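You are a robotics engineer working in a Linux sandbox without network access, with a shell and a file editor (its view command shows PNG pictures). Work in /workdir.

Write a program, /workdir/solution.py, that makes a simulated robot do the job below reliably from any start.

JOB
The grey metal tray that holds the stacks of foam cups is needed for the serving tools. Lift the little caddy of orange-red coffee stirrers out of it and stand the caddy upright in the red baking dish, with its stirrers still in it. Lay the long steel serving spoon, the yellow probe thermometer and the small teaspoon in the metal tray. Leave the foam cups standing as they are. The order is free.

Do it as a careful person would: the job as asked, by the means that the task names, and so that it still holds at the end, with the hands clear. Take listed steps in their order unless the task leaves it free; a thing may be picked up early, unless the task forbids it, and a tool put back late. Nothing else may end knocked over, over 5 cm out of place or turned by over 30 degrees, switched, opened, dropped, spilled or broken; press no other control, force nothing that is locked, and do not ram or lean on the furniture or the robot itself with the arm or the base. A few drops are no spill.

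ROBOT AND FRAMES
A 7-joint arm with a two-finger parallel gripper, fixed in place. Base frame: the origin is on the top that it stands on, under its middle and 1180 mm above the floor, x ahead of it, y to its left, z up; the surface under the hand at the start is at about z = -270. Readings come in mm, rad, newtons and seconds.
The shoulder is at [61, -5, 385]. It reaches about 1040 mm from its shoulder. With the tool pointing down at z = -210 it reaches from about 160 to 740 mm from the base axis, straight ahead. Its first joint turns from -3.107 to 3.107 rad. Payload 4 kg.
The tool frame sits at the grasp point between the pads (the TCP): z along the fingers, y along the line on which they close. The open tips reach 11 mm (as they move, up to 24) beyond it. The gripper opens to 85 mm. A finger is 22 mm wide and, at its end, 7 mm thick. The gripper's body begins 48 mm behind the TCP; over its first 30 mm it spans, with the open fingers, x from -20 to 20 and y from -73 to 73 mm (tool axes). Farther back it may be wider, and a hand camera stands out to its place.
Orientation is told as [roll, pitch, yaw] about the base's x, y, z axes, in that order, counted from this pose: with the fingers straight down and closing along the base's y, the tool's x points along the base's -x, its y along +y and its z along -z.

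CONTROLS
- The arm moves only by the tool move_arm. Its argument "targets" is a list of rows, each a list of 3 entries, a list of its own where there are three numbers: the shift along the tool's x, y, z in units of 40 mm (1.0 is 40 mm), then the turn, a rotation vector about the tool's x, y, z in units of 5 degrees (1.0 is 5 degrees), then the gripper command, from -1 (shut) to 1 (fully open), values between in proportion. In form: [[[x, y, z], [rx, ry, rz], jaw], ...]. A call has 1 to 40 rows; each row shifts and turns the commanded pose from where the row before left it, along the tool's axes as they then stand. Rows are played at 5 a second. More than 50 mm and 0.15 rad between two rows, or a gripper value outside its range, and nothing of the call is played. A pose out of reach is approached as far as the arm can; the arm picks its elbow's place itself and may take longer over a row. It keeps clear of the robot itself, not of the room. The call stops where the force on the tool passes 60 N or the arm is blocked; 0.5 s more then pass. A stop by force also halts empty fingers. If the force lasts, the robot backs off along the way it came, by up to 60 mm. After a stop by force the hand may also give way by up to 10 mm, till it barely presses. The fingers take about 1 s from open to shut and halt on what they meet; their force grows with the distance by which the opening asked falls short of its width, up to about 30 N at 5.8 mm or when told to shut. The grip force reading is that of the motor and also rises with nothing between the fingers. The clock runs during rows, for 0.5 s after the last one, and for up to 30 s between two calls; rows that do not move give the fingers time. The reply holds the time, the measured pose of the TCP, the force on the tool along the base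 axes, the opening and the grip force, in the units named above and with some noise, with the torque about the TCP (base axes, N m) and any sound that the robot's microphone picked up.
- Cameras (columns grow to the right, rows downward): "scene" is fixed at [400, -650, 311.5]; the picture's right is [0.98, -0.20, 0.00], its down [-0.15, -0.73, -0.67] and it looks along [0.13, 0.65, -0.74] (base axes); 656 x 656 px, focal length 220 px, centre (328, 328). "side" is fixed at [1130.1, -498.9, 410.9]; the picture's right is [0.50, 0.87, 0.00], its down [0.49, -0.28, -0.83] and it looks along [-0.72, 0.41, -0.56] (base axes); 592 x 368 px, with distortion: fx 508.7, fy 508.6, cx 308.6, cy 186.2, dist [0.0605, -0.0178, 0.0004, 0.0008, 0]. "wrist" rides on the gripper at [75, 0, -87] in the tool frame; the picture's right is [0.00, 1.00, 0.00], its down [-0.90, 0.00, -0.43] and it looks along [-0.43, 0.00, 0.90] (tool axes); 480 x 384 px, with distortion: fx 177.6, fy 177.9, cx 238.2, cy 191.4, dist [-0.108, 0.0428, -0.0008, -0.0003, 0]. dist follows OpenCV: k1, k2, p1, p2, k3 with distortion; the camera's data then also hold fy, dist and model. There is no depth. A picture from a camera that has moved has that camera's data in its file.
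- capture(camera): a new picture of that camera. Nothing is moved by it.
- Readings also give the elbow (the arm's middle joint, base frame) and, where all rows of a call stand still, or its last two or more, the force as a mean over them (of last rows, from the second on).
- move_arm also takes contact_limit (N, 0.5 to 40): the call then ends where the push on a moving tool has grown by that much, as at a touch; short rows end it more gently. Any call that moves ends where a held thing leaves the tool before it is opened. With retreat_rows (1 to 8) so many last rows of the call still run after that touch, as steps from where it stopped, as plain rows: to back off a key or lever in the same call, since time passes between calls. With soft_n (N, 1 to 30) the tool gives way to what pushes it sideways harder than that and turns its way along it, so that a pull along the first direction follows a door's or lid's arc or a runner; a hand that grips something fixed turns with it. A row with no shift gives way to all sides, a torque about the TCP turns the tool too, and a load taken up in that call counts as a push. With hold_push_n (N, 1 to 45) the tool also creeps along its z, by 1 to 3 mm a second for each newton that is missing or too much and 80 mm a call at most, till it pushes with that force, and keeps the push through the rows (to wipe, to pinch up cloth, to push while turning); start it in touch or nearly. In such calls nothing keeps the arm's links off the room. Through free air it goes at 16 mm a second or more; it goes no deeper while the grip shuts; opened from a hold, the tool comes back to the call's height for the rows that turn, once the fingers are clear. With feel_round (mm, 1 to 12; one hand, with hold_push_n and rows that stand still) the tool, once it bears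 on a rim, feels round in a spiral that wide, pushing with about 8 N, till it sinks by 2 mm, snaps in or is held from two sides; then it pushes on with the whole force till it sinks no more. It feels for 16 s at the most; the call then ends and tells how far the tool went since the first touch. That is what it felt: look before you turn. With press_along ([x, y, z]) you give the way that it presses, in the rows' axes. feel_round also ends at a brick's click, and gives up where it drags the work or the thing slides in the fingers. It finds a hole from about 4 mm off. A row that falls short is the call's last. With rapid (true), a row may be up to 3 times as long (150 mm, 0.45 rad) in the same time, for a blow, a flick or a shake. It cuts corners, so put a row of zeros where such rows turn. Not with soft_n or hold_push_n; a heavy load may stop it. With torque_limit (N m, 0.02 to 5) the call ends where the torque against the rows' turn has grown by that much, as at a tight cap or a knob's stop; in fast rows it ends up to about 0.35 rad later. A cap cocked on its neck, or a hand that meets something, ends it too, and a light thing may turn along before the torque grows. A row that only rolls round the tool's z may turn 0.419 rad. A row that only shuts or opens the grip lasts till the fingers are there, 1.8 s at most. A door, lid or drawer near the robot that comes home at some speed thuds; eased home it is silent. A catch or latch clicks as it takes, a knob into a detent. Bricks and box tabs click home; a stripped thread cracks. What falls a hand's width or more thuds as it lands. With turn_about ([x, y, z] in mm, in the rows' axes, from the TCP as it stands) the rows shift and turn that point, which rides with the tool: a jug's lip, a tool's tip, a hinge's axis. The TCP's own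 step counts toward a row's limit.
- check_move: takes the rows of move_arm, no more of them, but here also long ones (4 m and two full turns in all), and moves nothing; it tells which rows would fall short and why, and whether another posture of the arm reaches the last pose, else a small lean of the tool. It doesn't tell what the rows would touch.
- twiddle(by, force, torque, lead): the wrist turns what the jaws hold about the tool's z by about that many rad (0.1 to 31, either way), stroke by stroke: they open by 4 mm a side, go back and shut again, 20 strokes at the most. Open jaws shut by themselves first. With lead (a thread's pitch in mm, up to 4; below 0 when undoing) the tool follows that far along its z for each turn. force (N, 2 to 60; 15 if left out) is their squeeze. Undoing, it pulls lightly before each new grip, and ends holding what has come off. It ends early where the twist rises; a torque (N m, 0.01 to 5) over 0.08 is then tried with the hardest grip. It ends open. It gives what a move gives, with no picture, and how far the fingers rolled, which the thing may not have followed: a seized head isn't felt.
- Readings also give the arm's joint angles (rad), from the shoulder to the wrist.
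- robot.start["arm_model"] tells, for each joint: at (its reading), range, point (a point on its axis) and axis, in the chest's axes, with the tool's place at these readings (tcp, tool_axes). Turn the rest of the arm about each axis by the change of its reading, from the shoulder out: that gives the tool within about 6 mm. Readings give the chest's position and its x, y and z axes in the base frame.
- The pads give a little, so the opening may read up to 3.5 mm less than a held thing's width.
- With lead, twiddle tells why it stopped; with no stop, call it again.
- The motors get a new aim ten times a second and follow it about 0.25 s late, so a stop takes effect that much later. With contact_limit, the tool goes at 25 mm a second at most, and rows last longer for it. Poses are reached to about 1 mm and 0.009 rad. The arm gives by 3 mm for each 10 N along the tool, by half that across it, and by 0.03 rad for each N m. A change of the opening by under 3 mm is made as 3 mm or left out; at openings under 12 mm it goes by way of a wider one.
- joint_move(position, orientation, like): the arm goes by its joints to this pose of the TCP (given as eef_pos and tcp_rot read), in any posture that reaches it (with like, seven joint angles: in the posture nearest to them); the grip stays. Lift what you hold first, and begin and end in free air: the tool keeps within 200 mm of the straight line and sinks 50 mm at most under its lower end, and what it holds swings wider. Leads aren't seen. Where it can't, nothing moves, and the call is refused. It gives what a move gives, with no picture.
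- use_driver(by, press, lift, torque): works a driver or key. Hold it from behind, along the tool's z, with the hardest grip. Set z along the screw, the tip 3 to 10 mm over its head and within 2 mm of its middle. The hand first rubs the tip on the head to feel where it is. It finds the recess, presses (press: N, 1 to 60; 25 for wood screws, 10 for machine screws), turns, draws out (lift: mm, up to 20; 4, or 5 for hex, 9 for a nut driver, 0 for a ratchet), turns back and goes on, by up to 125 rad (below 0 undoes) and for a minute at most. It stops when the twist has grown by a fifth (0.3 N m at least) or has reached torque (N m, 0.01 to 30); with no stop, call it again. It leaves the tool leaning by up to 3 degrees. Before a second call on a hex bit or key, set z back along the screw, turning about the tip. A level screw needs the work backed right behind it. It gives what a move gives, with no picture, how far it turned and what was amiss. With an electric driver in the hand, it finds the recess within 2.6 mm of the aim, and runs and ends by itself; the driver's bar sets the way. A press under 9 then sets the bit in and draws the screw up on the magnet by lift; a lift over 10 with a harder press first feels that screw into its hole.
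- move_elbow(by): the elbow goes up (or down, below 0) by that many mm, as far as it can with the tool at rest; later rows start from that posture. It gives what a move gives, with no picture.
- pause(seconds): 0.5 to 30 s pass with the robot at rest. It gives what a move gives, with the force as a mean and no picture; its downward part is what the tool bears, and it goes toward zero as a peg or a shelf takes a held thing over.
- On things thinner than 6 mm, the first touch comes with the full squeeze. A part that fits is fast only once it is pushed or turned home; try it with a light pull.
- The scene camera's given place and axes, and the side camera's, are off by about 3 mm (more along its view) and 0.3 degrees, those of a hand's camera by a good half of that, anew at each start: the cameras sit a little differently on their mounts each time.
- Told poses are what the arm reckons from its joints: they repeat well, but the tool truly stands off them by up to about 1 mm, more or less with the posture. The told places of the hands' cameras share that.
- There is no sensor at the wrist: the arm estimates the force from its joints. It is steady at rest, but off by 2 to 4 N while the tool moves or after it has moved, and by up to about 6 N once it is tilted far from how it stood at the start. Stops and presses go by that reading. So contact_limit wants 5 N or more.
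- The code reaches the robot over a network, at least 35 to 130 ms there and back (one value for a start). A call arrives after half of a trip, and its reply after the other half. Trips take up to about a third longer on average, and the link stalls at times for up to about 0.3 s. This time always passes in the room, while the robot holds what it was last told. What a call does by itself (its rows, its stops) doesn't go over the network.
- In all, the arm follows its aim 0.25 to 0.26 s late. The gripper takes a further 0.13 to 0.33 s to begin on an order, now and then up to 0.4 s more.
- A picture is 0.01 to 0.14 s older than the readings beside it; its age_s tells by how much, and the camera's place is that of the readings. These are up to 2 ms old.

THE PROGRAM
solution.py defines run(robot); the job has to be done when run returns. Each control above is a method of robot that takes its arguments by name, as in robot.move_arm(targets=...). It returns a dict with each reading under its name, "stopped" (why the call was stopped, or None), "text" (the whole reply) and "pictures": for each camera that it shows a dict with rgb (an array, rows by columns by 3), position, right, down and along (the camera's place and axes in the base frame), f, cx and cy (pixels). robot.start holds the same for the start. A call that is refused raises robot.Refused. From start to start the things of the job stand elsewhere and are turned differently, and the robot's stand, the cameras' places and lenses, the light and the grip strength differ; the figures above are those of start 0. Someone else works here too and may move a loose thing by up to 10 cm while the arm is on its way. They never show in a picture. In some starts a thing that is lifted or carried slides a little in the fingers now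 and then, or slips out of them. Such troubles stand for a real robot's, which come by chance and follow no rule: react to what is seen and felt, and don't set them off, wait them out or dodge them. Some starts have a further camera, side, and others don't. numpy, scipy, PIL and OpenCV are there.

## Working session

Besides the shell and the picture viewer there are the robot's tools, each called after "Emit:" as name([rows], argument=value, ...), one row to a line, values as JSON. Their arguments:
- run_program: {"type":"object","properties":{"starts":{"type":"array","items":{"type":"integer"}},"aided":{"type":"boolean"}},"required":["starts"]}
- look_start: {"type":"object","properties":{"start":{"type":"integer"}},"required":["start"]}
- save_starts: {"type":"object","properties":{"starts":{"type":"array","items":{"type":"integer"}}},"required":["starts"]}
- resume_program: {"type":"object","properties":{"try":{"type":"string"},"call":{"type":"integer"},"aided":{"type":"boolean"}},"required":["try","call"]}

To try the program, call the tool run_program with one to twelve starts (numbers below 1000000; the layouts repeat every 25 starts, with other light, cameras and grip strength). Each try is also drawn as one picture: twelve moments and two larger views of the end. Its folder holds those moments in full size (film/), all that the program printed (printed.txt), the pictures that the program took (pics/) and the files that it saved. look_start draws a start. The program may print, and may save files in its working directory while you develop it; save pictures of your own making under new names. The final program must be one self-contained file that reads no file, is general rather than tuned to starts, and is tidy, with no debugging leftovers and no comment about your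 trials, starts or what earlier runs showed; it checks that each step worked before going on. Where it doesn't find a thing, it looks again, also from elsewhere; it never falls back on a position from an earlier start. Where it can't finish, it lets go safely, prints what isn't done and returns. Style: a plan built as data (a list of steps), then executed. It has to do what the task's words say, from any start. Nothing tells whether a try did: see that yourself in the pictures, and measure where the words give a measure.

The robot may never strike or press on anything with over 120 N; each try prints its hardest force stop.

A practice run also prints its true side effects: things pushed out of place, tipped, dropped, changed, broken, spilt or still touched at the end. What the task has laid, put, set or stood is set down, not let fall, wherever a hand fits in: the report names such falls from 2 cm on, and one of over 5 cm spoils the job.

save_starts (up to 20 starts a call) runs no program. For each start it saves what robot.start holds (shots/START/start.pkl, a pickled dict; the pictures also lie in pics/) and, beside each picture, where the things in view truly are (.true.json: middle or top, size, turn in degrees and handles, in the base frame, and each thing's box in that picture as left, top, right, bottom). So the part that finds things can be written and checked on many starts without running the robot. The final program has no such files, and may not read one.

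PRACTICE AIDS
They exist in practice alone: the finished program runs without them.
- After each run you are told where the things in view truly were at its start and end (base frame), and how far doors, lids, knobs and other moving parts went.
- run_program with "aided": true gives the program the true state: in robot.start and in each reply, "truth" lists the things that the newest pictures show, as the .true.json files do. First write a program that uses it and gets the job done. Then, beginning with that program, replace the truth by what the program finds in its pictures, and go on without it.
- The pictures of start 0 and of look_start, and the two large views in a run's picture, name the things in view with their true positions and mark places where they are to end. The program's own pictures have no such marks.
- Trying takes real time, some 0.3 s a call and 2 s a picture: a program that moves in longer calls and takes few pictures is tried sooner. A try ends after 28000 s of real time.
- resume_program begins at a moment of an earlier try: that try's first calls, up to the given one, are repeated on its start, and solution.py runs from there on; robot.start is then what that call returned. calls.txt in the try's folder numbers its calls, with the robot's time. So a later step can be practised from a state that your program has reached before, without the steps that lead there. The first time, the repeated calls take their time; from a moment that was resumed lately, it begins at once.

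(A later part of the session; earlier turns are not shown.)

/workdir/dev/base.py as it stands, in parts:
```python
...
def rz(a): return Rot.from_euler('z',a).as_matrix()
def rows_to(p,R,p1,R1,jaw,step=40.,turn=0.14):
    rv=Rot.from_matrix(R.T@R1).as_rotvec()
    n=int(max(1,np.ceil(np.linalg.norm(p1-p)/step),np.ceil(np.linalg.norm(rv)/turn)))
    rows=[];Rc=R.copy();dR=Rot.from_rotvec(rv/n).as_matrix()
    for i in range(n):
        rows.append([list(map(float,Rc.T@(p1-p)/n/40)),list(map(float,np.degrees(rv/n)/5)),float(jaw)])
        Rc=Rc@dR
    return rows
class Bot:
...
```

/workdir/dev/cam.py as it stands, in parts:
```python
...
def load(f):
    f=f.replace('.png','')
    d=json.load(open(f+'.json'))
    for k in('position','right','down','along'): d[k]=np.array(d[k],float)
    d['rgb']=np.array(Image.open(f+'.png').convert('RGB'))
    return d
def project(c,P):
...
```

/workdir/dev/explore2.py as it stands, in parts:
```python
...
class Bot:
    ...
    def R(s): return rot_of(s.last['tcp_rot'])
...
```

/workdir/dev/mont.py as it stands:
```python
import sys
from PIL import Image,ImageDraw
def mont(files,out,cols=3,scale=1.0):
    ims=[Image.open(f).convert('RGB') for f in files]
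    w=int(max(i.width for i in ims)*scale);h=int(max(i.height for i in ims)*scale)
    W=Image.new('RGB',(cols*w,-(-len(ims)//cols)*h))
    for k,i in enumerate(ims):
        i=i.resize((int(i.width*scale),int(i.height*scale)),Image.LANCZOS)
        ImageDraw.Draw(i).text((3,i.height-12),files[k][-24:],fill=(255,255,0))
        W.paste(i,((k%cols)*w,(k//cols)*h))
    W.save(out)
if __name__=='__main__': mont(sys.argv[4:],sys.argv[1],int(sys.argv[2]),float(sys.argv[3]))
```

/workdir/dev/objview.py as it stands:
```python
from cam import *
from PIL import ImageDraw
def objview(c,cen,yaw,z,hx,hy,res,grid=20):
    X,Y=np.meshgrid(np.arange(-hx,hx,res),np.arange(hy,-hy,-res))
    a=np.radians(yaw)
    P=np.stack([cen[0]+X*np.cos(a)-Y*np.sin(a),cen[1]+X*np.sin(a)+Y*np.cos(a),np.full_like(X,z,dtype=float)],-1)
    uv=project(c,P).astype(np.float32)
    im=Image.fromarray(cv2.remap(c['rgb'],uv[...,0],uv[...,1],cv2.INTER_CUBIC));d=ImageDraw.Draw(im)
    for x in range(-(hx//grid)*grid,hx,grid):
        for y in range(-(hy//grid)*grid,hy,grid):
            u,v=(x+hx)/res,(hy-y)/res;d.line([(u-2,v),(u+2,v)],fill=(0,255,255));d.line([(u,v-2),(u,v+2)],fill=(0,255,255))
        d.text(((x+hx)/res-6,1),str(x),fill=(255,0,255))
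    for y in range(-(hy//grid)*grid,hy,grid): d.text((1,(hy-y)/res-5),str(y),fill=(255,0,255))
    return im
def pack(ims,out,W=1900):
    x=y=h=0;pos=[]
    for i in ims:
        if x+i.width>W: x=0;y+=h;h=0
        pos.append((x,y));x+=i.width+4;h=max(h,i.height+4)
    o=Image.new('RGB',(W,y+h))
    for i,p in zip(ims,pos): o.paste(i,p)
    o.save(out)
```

```bash
cd /workdir; sed -e 's/stopped in row \([0-9]*\): the force on the tool changed.*/TOUCH \1/' runs/005_start0/printed.txt | cut -c1-330 | head -52;  python3 dev/mont.py pics/m1.png 4 1 $(ls runs/005_start0/pics/*wrist.png | tail -n +2 | head -12)
```

```text
w85 11.2 [558.9, -17.9, -200.1] F [0.2, -0.2, -0.9] open 85.3 0.0 None ['mean force: [0.26, -0.26, -0.99]']
 above 12.3 [560.1, -20.5, -251.2] F [0.3, -0.2, -0.1] open 85.3 0.1 None []
 touch exp -259.0 14.2 [560.8, -20.6, -259.0] F [-0.3, -0.4, -0.7] open 85.3 0.2 TOUCH 7
 pause 15.3 [559.7, -20.6, -259.0] F [-0.7, -1.3, -0.9] open 85.3 0.1 None ['mean force: [-0.47, -1.13, -0.67]']
 up1 16.3 [559.8, -20.2, -257.9] F [0.3, -0.7, -0.5] open 85.3 0.0 None []
 up1 17.3 [559.8, -20.6, -257.2] F [0.2, -1.6, -0.5] open 85.3 0.1 None []
w50 20.1 [560.0, -19.4, -219.6] F [1.5, -0.7, 0.0] open 50.5 0.0 None ['mean force: [1.57, -0.48, 0.0]']
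 above 21.0 [559.9, -20.5, -241.0] F [0.8, 0.0, -0.7] open 50.5 0.0 None []
 touch exp -248.6 22.9 [560.0, -19.4, -249.1] F [0.5, 1.6, 0.9] open 50.5 0.5 TOUCH 6
 pause 24.0 [560.3, -19.4, -249.1] F [1.1, 1.5, 0.4] open 50.5 0.1 None ['mean force: [1.05, 1.57, 0.55]']
 up1 25.0 [560.4, -19.8, -247.9] F [0.3, 0.4, 0.5] open 50.5 0.1 None []
 up1 25.9 [560.5, -19.6, -246.9] F [1.0, -0.4, 0.5] open 50.5 0.0 None []
w24 28.8 [559.8, -20.0, -220.1] F [0.9, -0.2, 0.7] open 24.4 0.1 None ['mean force: [0.93, -0.27, 0.68]']
 above 29.8 [560.1, -20.1, -237.3] F [2.0, 0.0, 1.0] open 24.4 0.0 None []
 touch exp -245.4 31.9 [560.4, -20.1, -246.0] F [-0.5, -0.5, 2.2] open 24.4 0.0 TOUCH 8
 pause 33.0 [560.4, -20.1, -245.9] F [-0.4, -0.5, 1.9] open 24.4 0.0 None ['mean force: [-0.37, -0.59, 1.9]']
 up1 34.0 [560.2, -20.0, -244.8] F [-0.6, -1.6, 1.1] open 24.4 0.0 None []
 up1 35.0 [560.0, -20.1, -244.1] F [0.1, -0.7, 1.5] open 24.4 0.0 None []
w0 37.5 [559.7, -20.1, -219.8] F [0.1, -1.7, 0.4] open 0.0 22.4 None ['mean force: [0.09, -1.64, 0.31]']
 above 38.7 [560.1, -19.8, -237.2] F [-0.3, 0.1, -0.1] open 0.0 22.0 None []
 touch exp -245.2 40.7 [560.6, -20.0, -246.0] F [-0.3, 0.5, -0.6] open 0.0 22.0 TOUCH 7
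 pause 41.8 [560.7, -20.0, -246.0] F [0.2, 0.6, -0.9] open 0.0 23.0 None ['mean force: [0.1, 0.61, -0.96]']
 up1 42.7 [560.4, -19.9, -245.1] F [0.0, 0.3, 0.6] open 0.0 22.0 None []
 up1 43.7 [560.0, -19.9, -244.1] F [-0.3, 0.1, -1.3] open 0.0 22.4 None []
stirrer caddy down 57.1 [390.0, -280.6, -228.6] F [-0.8, -1.0, 0.1] open 85.3 0.1 None []
 shut 58.7 [390.0, -280.6, -228.3] F [-0.7, -1.2, 0.5] open 69.9 29.6 None ['mean force: [-0.81, -1.08, 0.48]']
 lift 60.0 [389.9, -280.7, -209.5] F [-0.1, -0.1, -0.3] open 69.9 30.0 None []
 lift 61.6 [389.3, -280.9, -130.0] F [0.9, -0.2, -0.6] open 69.9 29.2 None []
[([390.0, -282.0, -147.0], 0.0, 1)] [ 389.3 -280.9 -130. ]
 carry 65.5 [479.6, 153.8, -129.1] F [0.3, -0.1, -0.2] open 69.9 29.5 None []
 set exp -228.0 69.3 [479.2, 154.1, -224.7] F [-0.6, -1.3, 2.5] open 69.9 29.0 TOUCH 8
 open 70.7 [479.2, 154.1, -224.7] F [-0.3, -1.2, 1.7] open 84.7 0.0 None ['mean force: [-0.44, -1.14, 1.76]']
[([479.0, 154.0, -242.0], 39.0, 0)]
serving spoon down 84.2 [432.6, 427.0, -245.0] F [0.4, 0.2, 0.8] open 36.0 0.0 None []
 shut 85.7 [432.6, 427.0, -244.9] F [0.4, 0.2, 0.7] open 0.0 23.6 None ['mean force: [0.4, 0.16, 0.78]']
 lift 87.0 [433.3, 426.4, -224.9] F [0.0, 0.8, 0.8] open 0.0 22.9 None []
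 lift 88.6 [433.6, 426.7, -129.5] F [0.8, 0.0, 0.1] open 0.0 23.4 None []
[([360.0, 368.0, -259.0], -13.0, 14)] [ 433.6  426.7 -129.5]
 carry 94.5 [279.8, -300.1, -130.0] F [1.0, -0.7, -1.0] open 0.0 23.0 None []
 set exp -241.9 98.5 [279.8, -300.3, -242.0] F [-1.4, -0.4, 0.6] open 0.0 19.6 TOUCH 9
 open 100.1 [279.7, -300.3, -242.1] F [-1.5, -1.2, 0.2] open 36.0 0.0 None ['mean force: [-1.41, -0.74, 0.33]']
[([360.0, 368.0, -259.0], -13.0, 14)]
probe thermometer down 114.9 [665.9, -114.1, -247.1] F [-0.3, 0.1, -0.2] open 60.0 0.0 None []
 shut 116.5 [666.1, -114.2, -246.8] F [-0.3, 0.2, 0.3] open 38.0 29.4 None ['mean force: [-0.28, 0.1, 0.02]']
 lift 118.0 [666.1, -115.1, -227.5] F [0.4, 0.0, -2.4] open 38.0 29.9 None []
 lift 119.5 [665.2, -113.4, -129.2] F [0.6, -0.5, 0.2] open 38.0 30.0 None []
[([657.0, -164.0, -142.0], 81.0, 1)] [ 665.2 -113.4 -129.2]
 carry 122.9 [350.4, -213.7, -129.5] F [0.3, -0.7, -1.1] open 38.0 29.9 None []
 set exp -243.7 127.3 [350.6, -215.7, -242.8] F [1.0, -1.2, -0.3] open 38.0 29.7 TOUCH 9
 open 128.9 [349.6, -215.2, -242.8] F [-0.1, 0.2, -0.5] open 60.0 0.1 None ['mean force: [0.47, -0.38, -0.45]']
[([350.0, -267.0, -256.0], 90.0, 0)]
teaspoon down 142.2 [493.6, -154.2, -245.1] F [0.4, -1.1, 0.0] open 28.1 0.0 None []
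```

View /workdir/pics/m1.png

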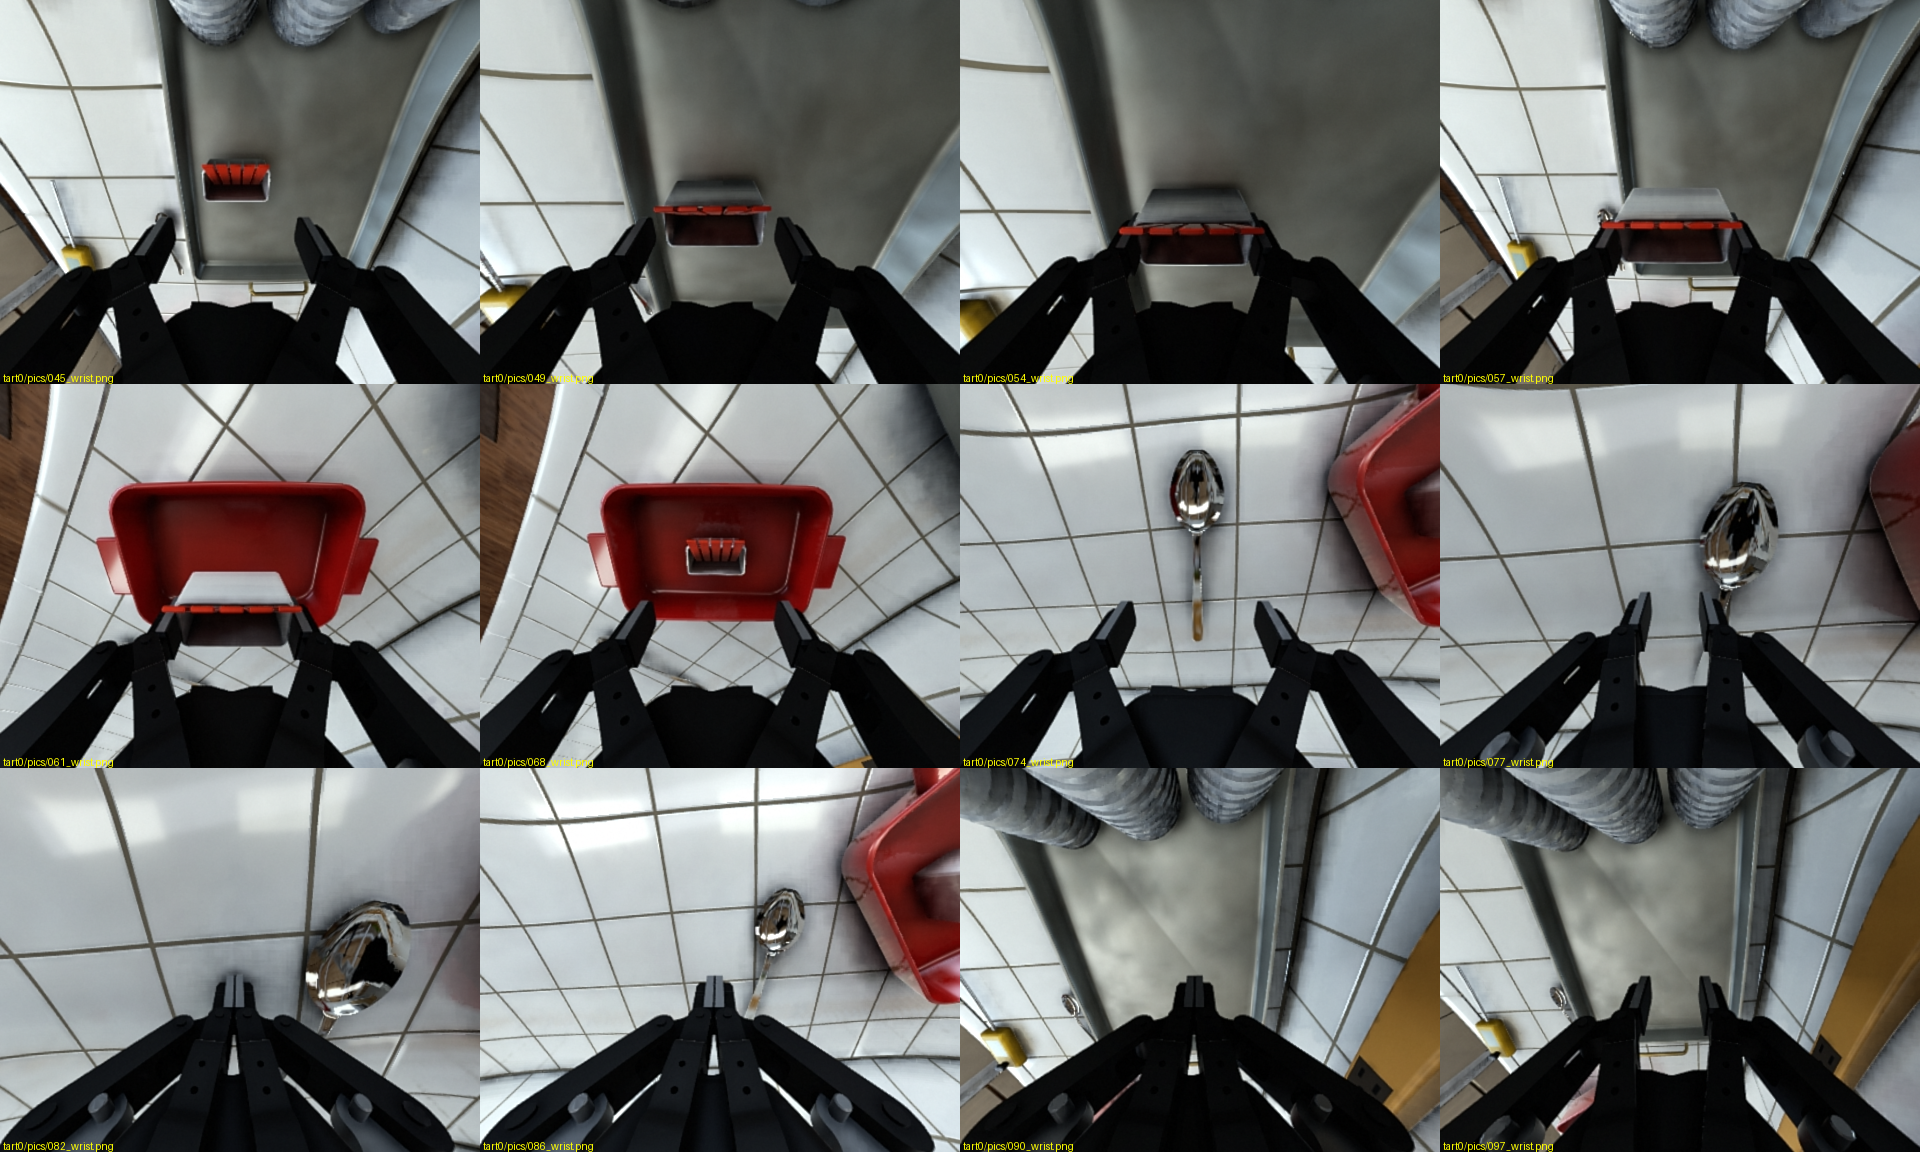

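```bash
cd /workdir; python3 - <<'E'
import sys;sys.path.insert(0,'dev')
from objview import *
import pickle
def toolview(c,p,R,axis,res=0.6):
    A,Z=np.meshgrid(np.arange(-130,130,res),np.arange(-380,40,res))
    P=p+A[...,None]*R[:,axis]+Z[...,None]*R[:,2]
    uv=project(c,P).astype(np.float32)
    im=Image.fromarray(cv2.remap(c['rgb'],uv[...,0],uv[...,1],cv2.INTER_CUBIC));d=ImageDraw.Draw(im)
    for a in range(-120,130,20):
        for z in range(-380,40,20):
            u,v=(a+130)/res,(z+380)/res;d.line([(u-2,v),(u+2,v)],fill=(0,255,255));d.line([(u,v-2),(u,v+2)],fill=(0,255,255))
        d.text(((a+130)/res-6,1),str(a),fill=(255,0,255))
    for z in range(-360,40,20): d.text((1,(z+380)/res-5),str(z),fill=(255,0,255))
    return im
R0=np.diag([-1.,1,-1]);ims=[]
for s,cam,ax in ((5,'scene',0),(20,'scene',0),(8,'side',1),(15,'side',1)):
    d=pickle.load(open(f'shots/{s}/start.pkl','rb'))
    ims.append(toolview(d['pictures'][cam],np.array(d['eef_pos']),R0,ax))
for s,z in ((4,0),(21,0),(10,0)):
    d=pickle.load(open(f'shots/{s}/start.pkl','rb'))
    ims.append(objview(d['pictures']['scene'],(0,0),0,60,280,280,1.0,40))
pack(ims,'pics/o1.png',1800)
E
```

```text
(no output)
```

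View /workdir/pics/o1.png

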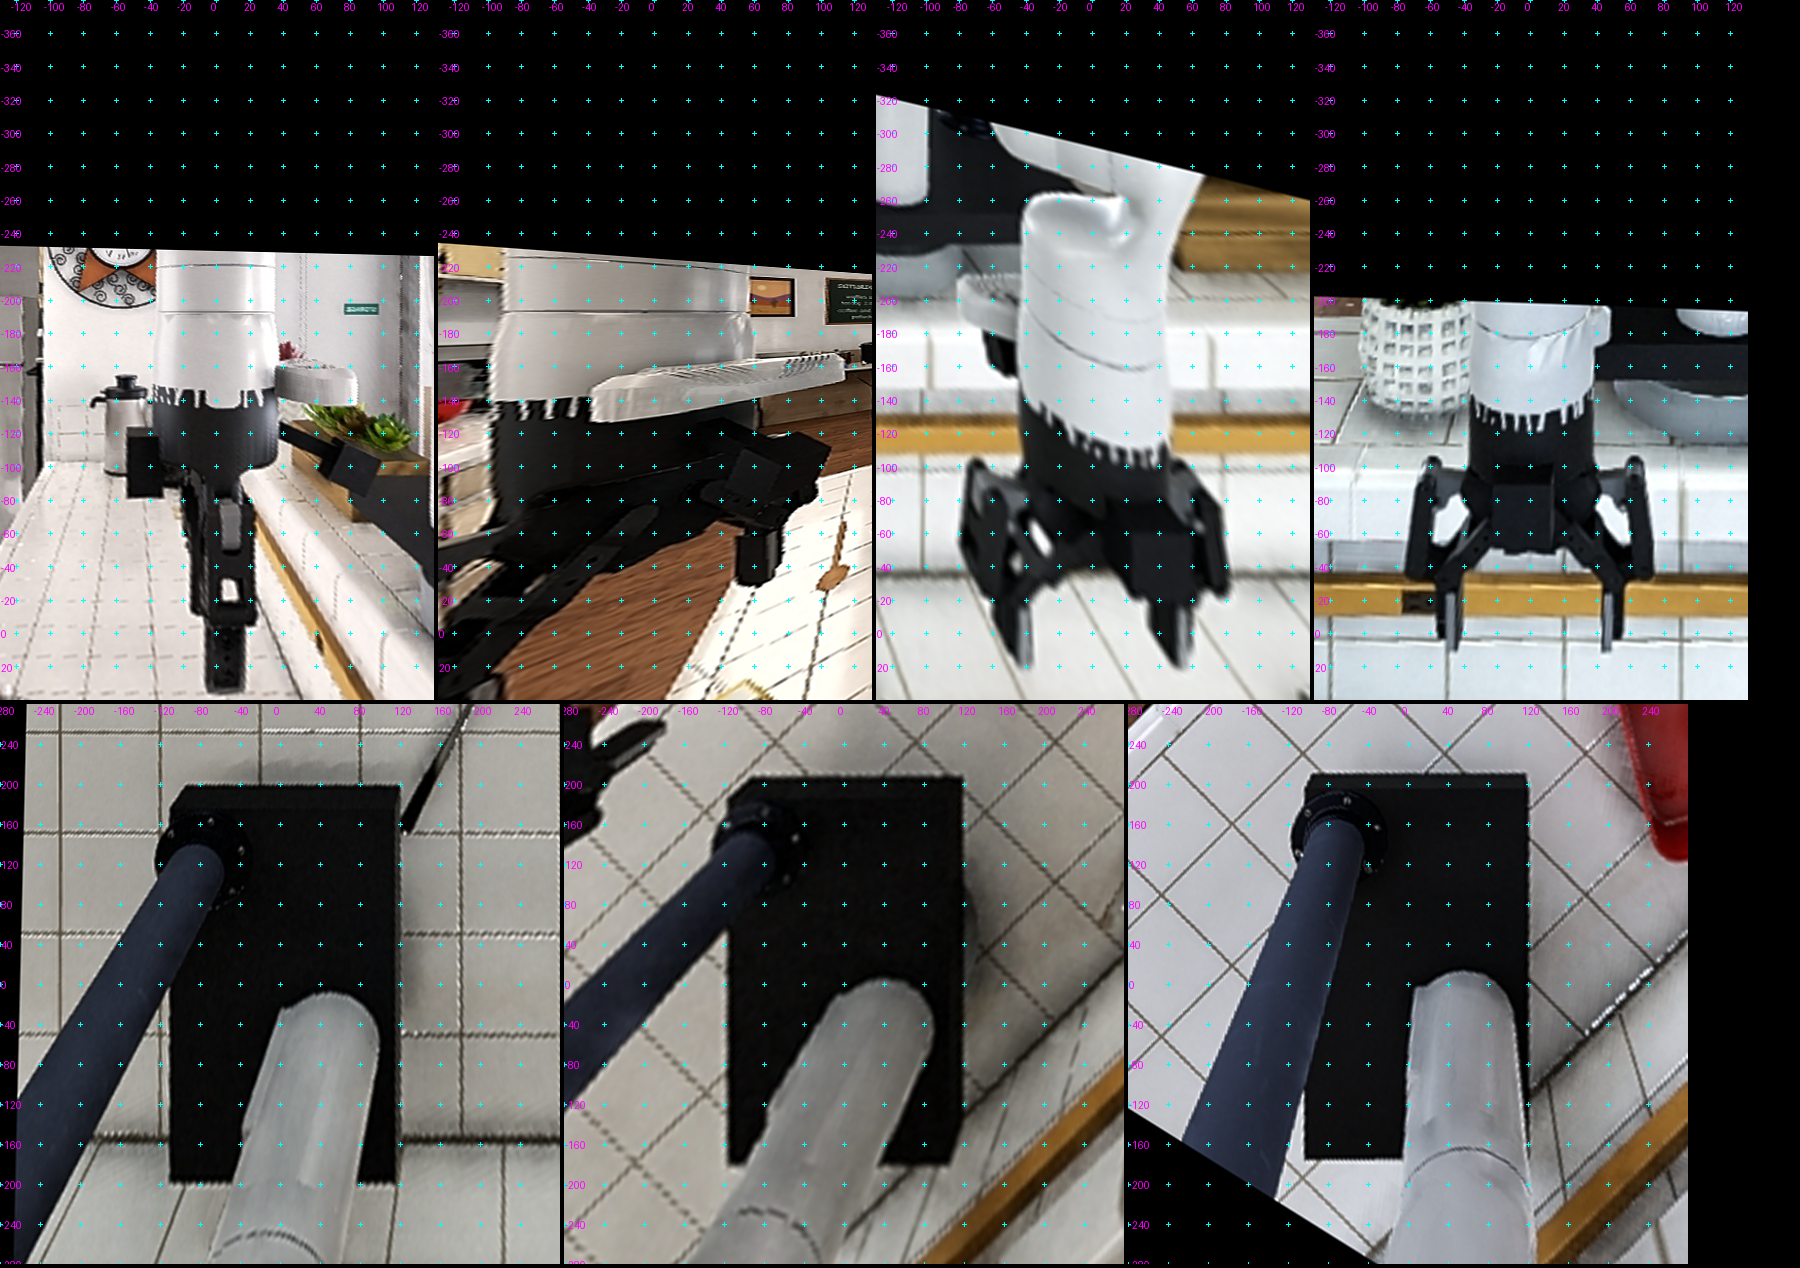

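```bash
cd /workdir && cat > dev/p0.py <<'E'
import numpy as np, cv2, itertools
from scipy.spatial.transform import Rotation

def tip_reach(opening):
    return np.sqrt(57.15**2-(opening/2-5)**2)-32.3

def beads(a,b,r):
    a,b=np.array(a,float),np.array(b,float)
    n=int(np.ceil(np.linalg.norm(b-a)/(1.2*r)))+1
    return np.column_stack([np.linspace(a,b,n),np.full(n,float(r))])

def hand_beads(opening):
    tip,half=tip_reach(opening),opening/2
    parts=[]
    for side in(-1,1):
        for x in(-7,7):
            parts.append(beads((x,side*(half+3.5),tip-4),(x,side*(half+4.5),tip-36),4.5))
        joint=(0,side*(half+18),tip-54)
        parts+=[beads((0,side*(half+9),tip-42),joint,13),beads(joint,(0,side*54,-84),18),beads((0,side*(half+3),tip-54),(0,side*20,-72),18)]
    parts+=[beads((0,-12,-76),(0,12,-76),31),beads((0,0,-110),(0,0,-310),42),beads((45,0,-110),(76,0,-99),29),beads((60,-24,-149),(60,24,-149),27),beads((-38,0,-95),(-38,0,-112),26)]
    return np.vstack(parts)

class View:
    def __init__(self,picture,tool=None,opening=85.):
        self.place=np.array(picture['position'],float)
        self.axes=np.array([picture[k] for k in('right','down','along')],float)
        self.focal=np.array([picture['f'],picture.get('fy',picture['f'])])
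        self.centre=np.array([picture['cx'],picture['cy']])
        self.dist=np.array(picture.get('dist',np.zeros(5)),float)
        rgb=np.asarray(picture['rgb'],np.float32)
        self.free=np.ones(rgb.shape[:2],np.float32)
        if tool is not None: self.mask(tool,opening)
        px=rgb[::2,::2][self.free[::2,::2]>0]
        low=px.min(1)
        a,b=np.percentile(low,[70,92])
        self.rgb=rgb/np.median(px[(low>=a)&(low<=b)],0)
    def mask(self,tool,opening):
        p,R=tool
        h,w=self.free.shape
        uv=np.stack(np.meshgrid(np.arange(1,w,3),np.arange(1,h,3)),-1).astype(np.float64)
        K=np.array([[self.focal[0],0,self.centre[0]],[0,self.focal[1],self.centre[1]],[0,0,1]])
        n=cv2.undistortPoints(uv.reshape(-1,1,2),K,self.dist).reshape(-1,2)
        rays=np.column_stack([n,np.ones(len(n))]);rays/=np.linalg.norm(rays,axis=1)[:,None]
        B=hand_beads(opening);B=B[B[:,2]>-90]
        c=(p+B[:,:3]@R.T-self.place)@self.axes.T
        hit=(rays@c.T>np.sqrt((c**2).sum(1)-(B[:,3]+1.5)**2)).any(1).reshape(uv.shape[:2])
        self.free=1-cv2.resize(hit.astype(np.float32),(w,h),interpolation=cv2.INTER_NEAREST)
    def project(self,P):
        d=(P-self.place).astype(np.float32)@self.axes.T.astype(np.float32)
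        z=np.maximum(d[...,2],1e-3);x=d[...,0]/z;y=d[...,1]/z
        r2=np.minimum(x*x+y*y,9)
        k1,k2,p1,p2,k3=map(float,self.dist)
        s=1+r2*(k1+r2*(k2+r2*k3))
        u=(x*s+2*p1*x*y+p2*(r2+2*x*x))*float(self.focal[0])+float(self.centre[0])
        v=(y*s+p1*(r2+2*y*y)+2*p2*x*y)*float(self.focal[1])+float(self.centre[1])
        return np.where(r2<4.6,u,-99).astype(np.float32),np.clip(v,-99,9999).astype(np.float32)
    def sample(self,img,P):
        u,v=self.project(P)
        return cv2.remap(img,u,v,cv2.INTER_LINEAR),cv2.remap(self.free,u,v,cv2.INTER_LINEAR)>0.99
E
cat > dev/data.py <<'E'
import pickle,json,glob,numpy as np
from scipy.spatial.transform import Rotation as Rot
R0=np.diag([-1.,1,-1])
def start(s): return pickle.load(open(f'/workdir/shots/{s}/start.pkl','rb'))
def truth(s):
    T={}
    for k in (s%25,s%25+25):
      for f in sorted(glob.glob(f'/workdir/shots/{k}/pics/*.true.json')):
        for t in json.load(open(f))['things']: T.setdefault(t['name'],t)
    g=lambda n:np.array([*T[n].get('centre',T[n].get('top'))[:2],np.radians(T[n]['yaw'])])
    return dict(z=T['teaspoon']['foot_top_z'][0],caddy=g('stirrer caddy'),tray=g('galvanised cup tray'),dish=g('dish'),spoon=g('serving spoon'),thermometer=g('probe thermometer'),teaspoon=g('teaspoon'))
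def tool(r): return np.array(r['eef_pos'],float),Rot.from_euler('xyz',r['tcp_rot']).as_matrix()@R0
E
python3 - <<'E'
import sys;sys.path.insert(0,'dev')
from p0 import *;from data import *;import cam
from PIL import Image
ims=[]
for s in (1,4,10,13,16,19,20,21,29,35):
    d=start(s);v=View(d['pictures']['wrist'],tool(d))
    im=np.clip(v.rgb*210,0,255);im[...,1]+=60*(1-v.free);ims.append(np.clip(im,0,255).astype(np.uint8))
for n,p,w in((77,(432.6,427,-210),36),(82,(432.6,427,-244.9),0)):
    c=cam.load('runs/005_start0/pics/%03d_wrist'%n);v=View(c,(np.array(p),Rot.from_euler('z',176,degrees=True).as_matrix()@R0),w)
    im=np.clip(v.rgb*210,0,255);im[...,1]+=60*(1-v.free);ims.append(np.clip(im,0,255).astype(np.uint8))
Image.fromarray(np.vstack([np.hstack(ims[i:i+4]) for i in(0,4,8)])).save('pics/o1.png');print(len(hand_beads(85)))
E
```

```text
58
```

View /workdir/pics/o1.png

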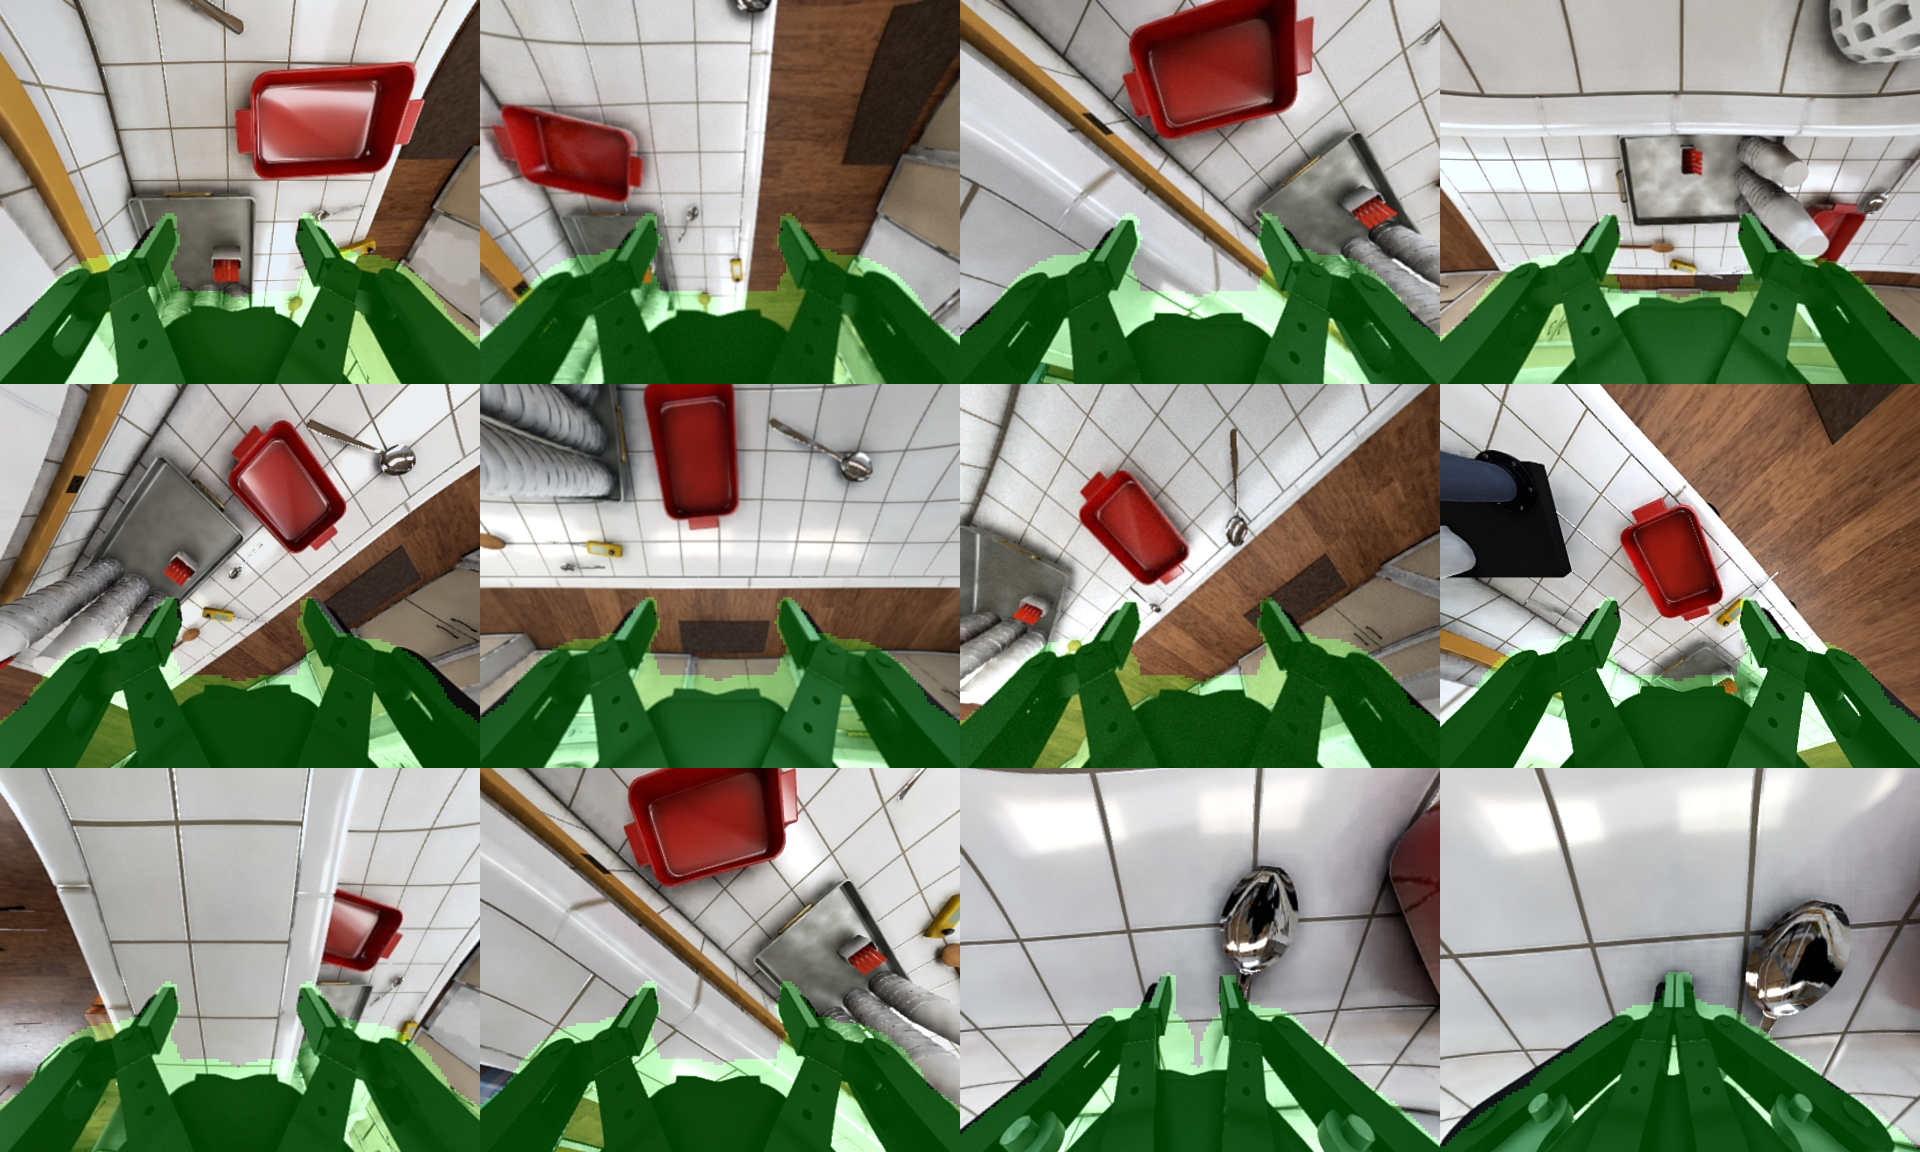

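```bash
cd /workdir && df -h . | tail -1; cat dev/base.py > solution.py; cat >> solution.py <<'E'
def run(robot):
    b=Bot(robot)
    recs=[robot.start]
    def go(p,R):
        b.last=robot.move_arm(targets=rows_to(b.p,b.R,np.array(p,float),R,b.jaw)+[[[0,0,0],[0,0,0],b.jaw]])
        if b.last['stopped']: print(b.last['stopped'])
    p=b.p;p[2]=min(p[2]+200,480)
    q=b.last['joint angles'];az=np.arctan2(p[1],p[0]-60)
    tw=(np.pi-az-(q[6]+q[4])+np.pi)%(2*np.pi)-np.pi+q[6]+q[4]
    for f in (0,0.5,1):
        go(p,rz(-tw*f)@R0)
        r=robot.capture(camera='wrist');recs.append({**b.last,'pictures':r['pictures']})
    print(q,round(tw,2),b.last['joint angles'])
    pickle.dump(recs,open('recs.pkl','wb'))
E
cp solution.py dev/explore3.py
```

```text
/dev/vda        252G  1.6G   80G   2% /
```

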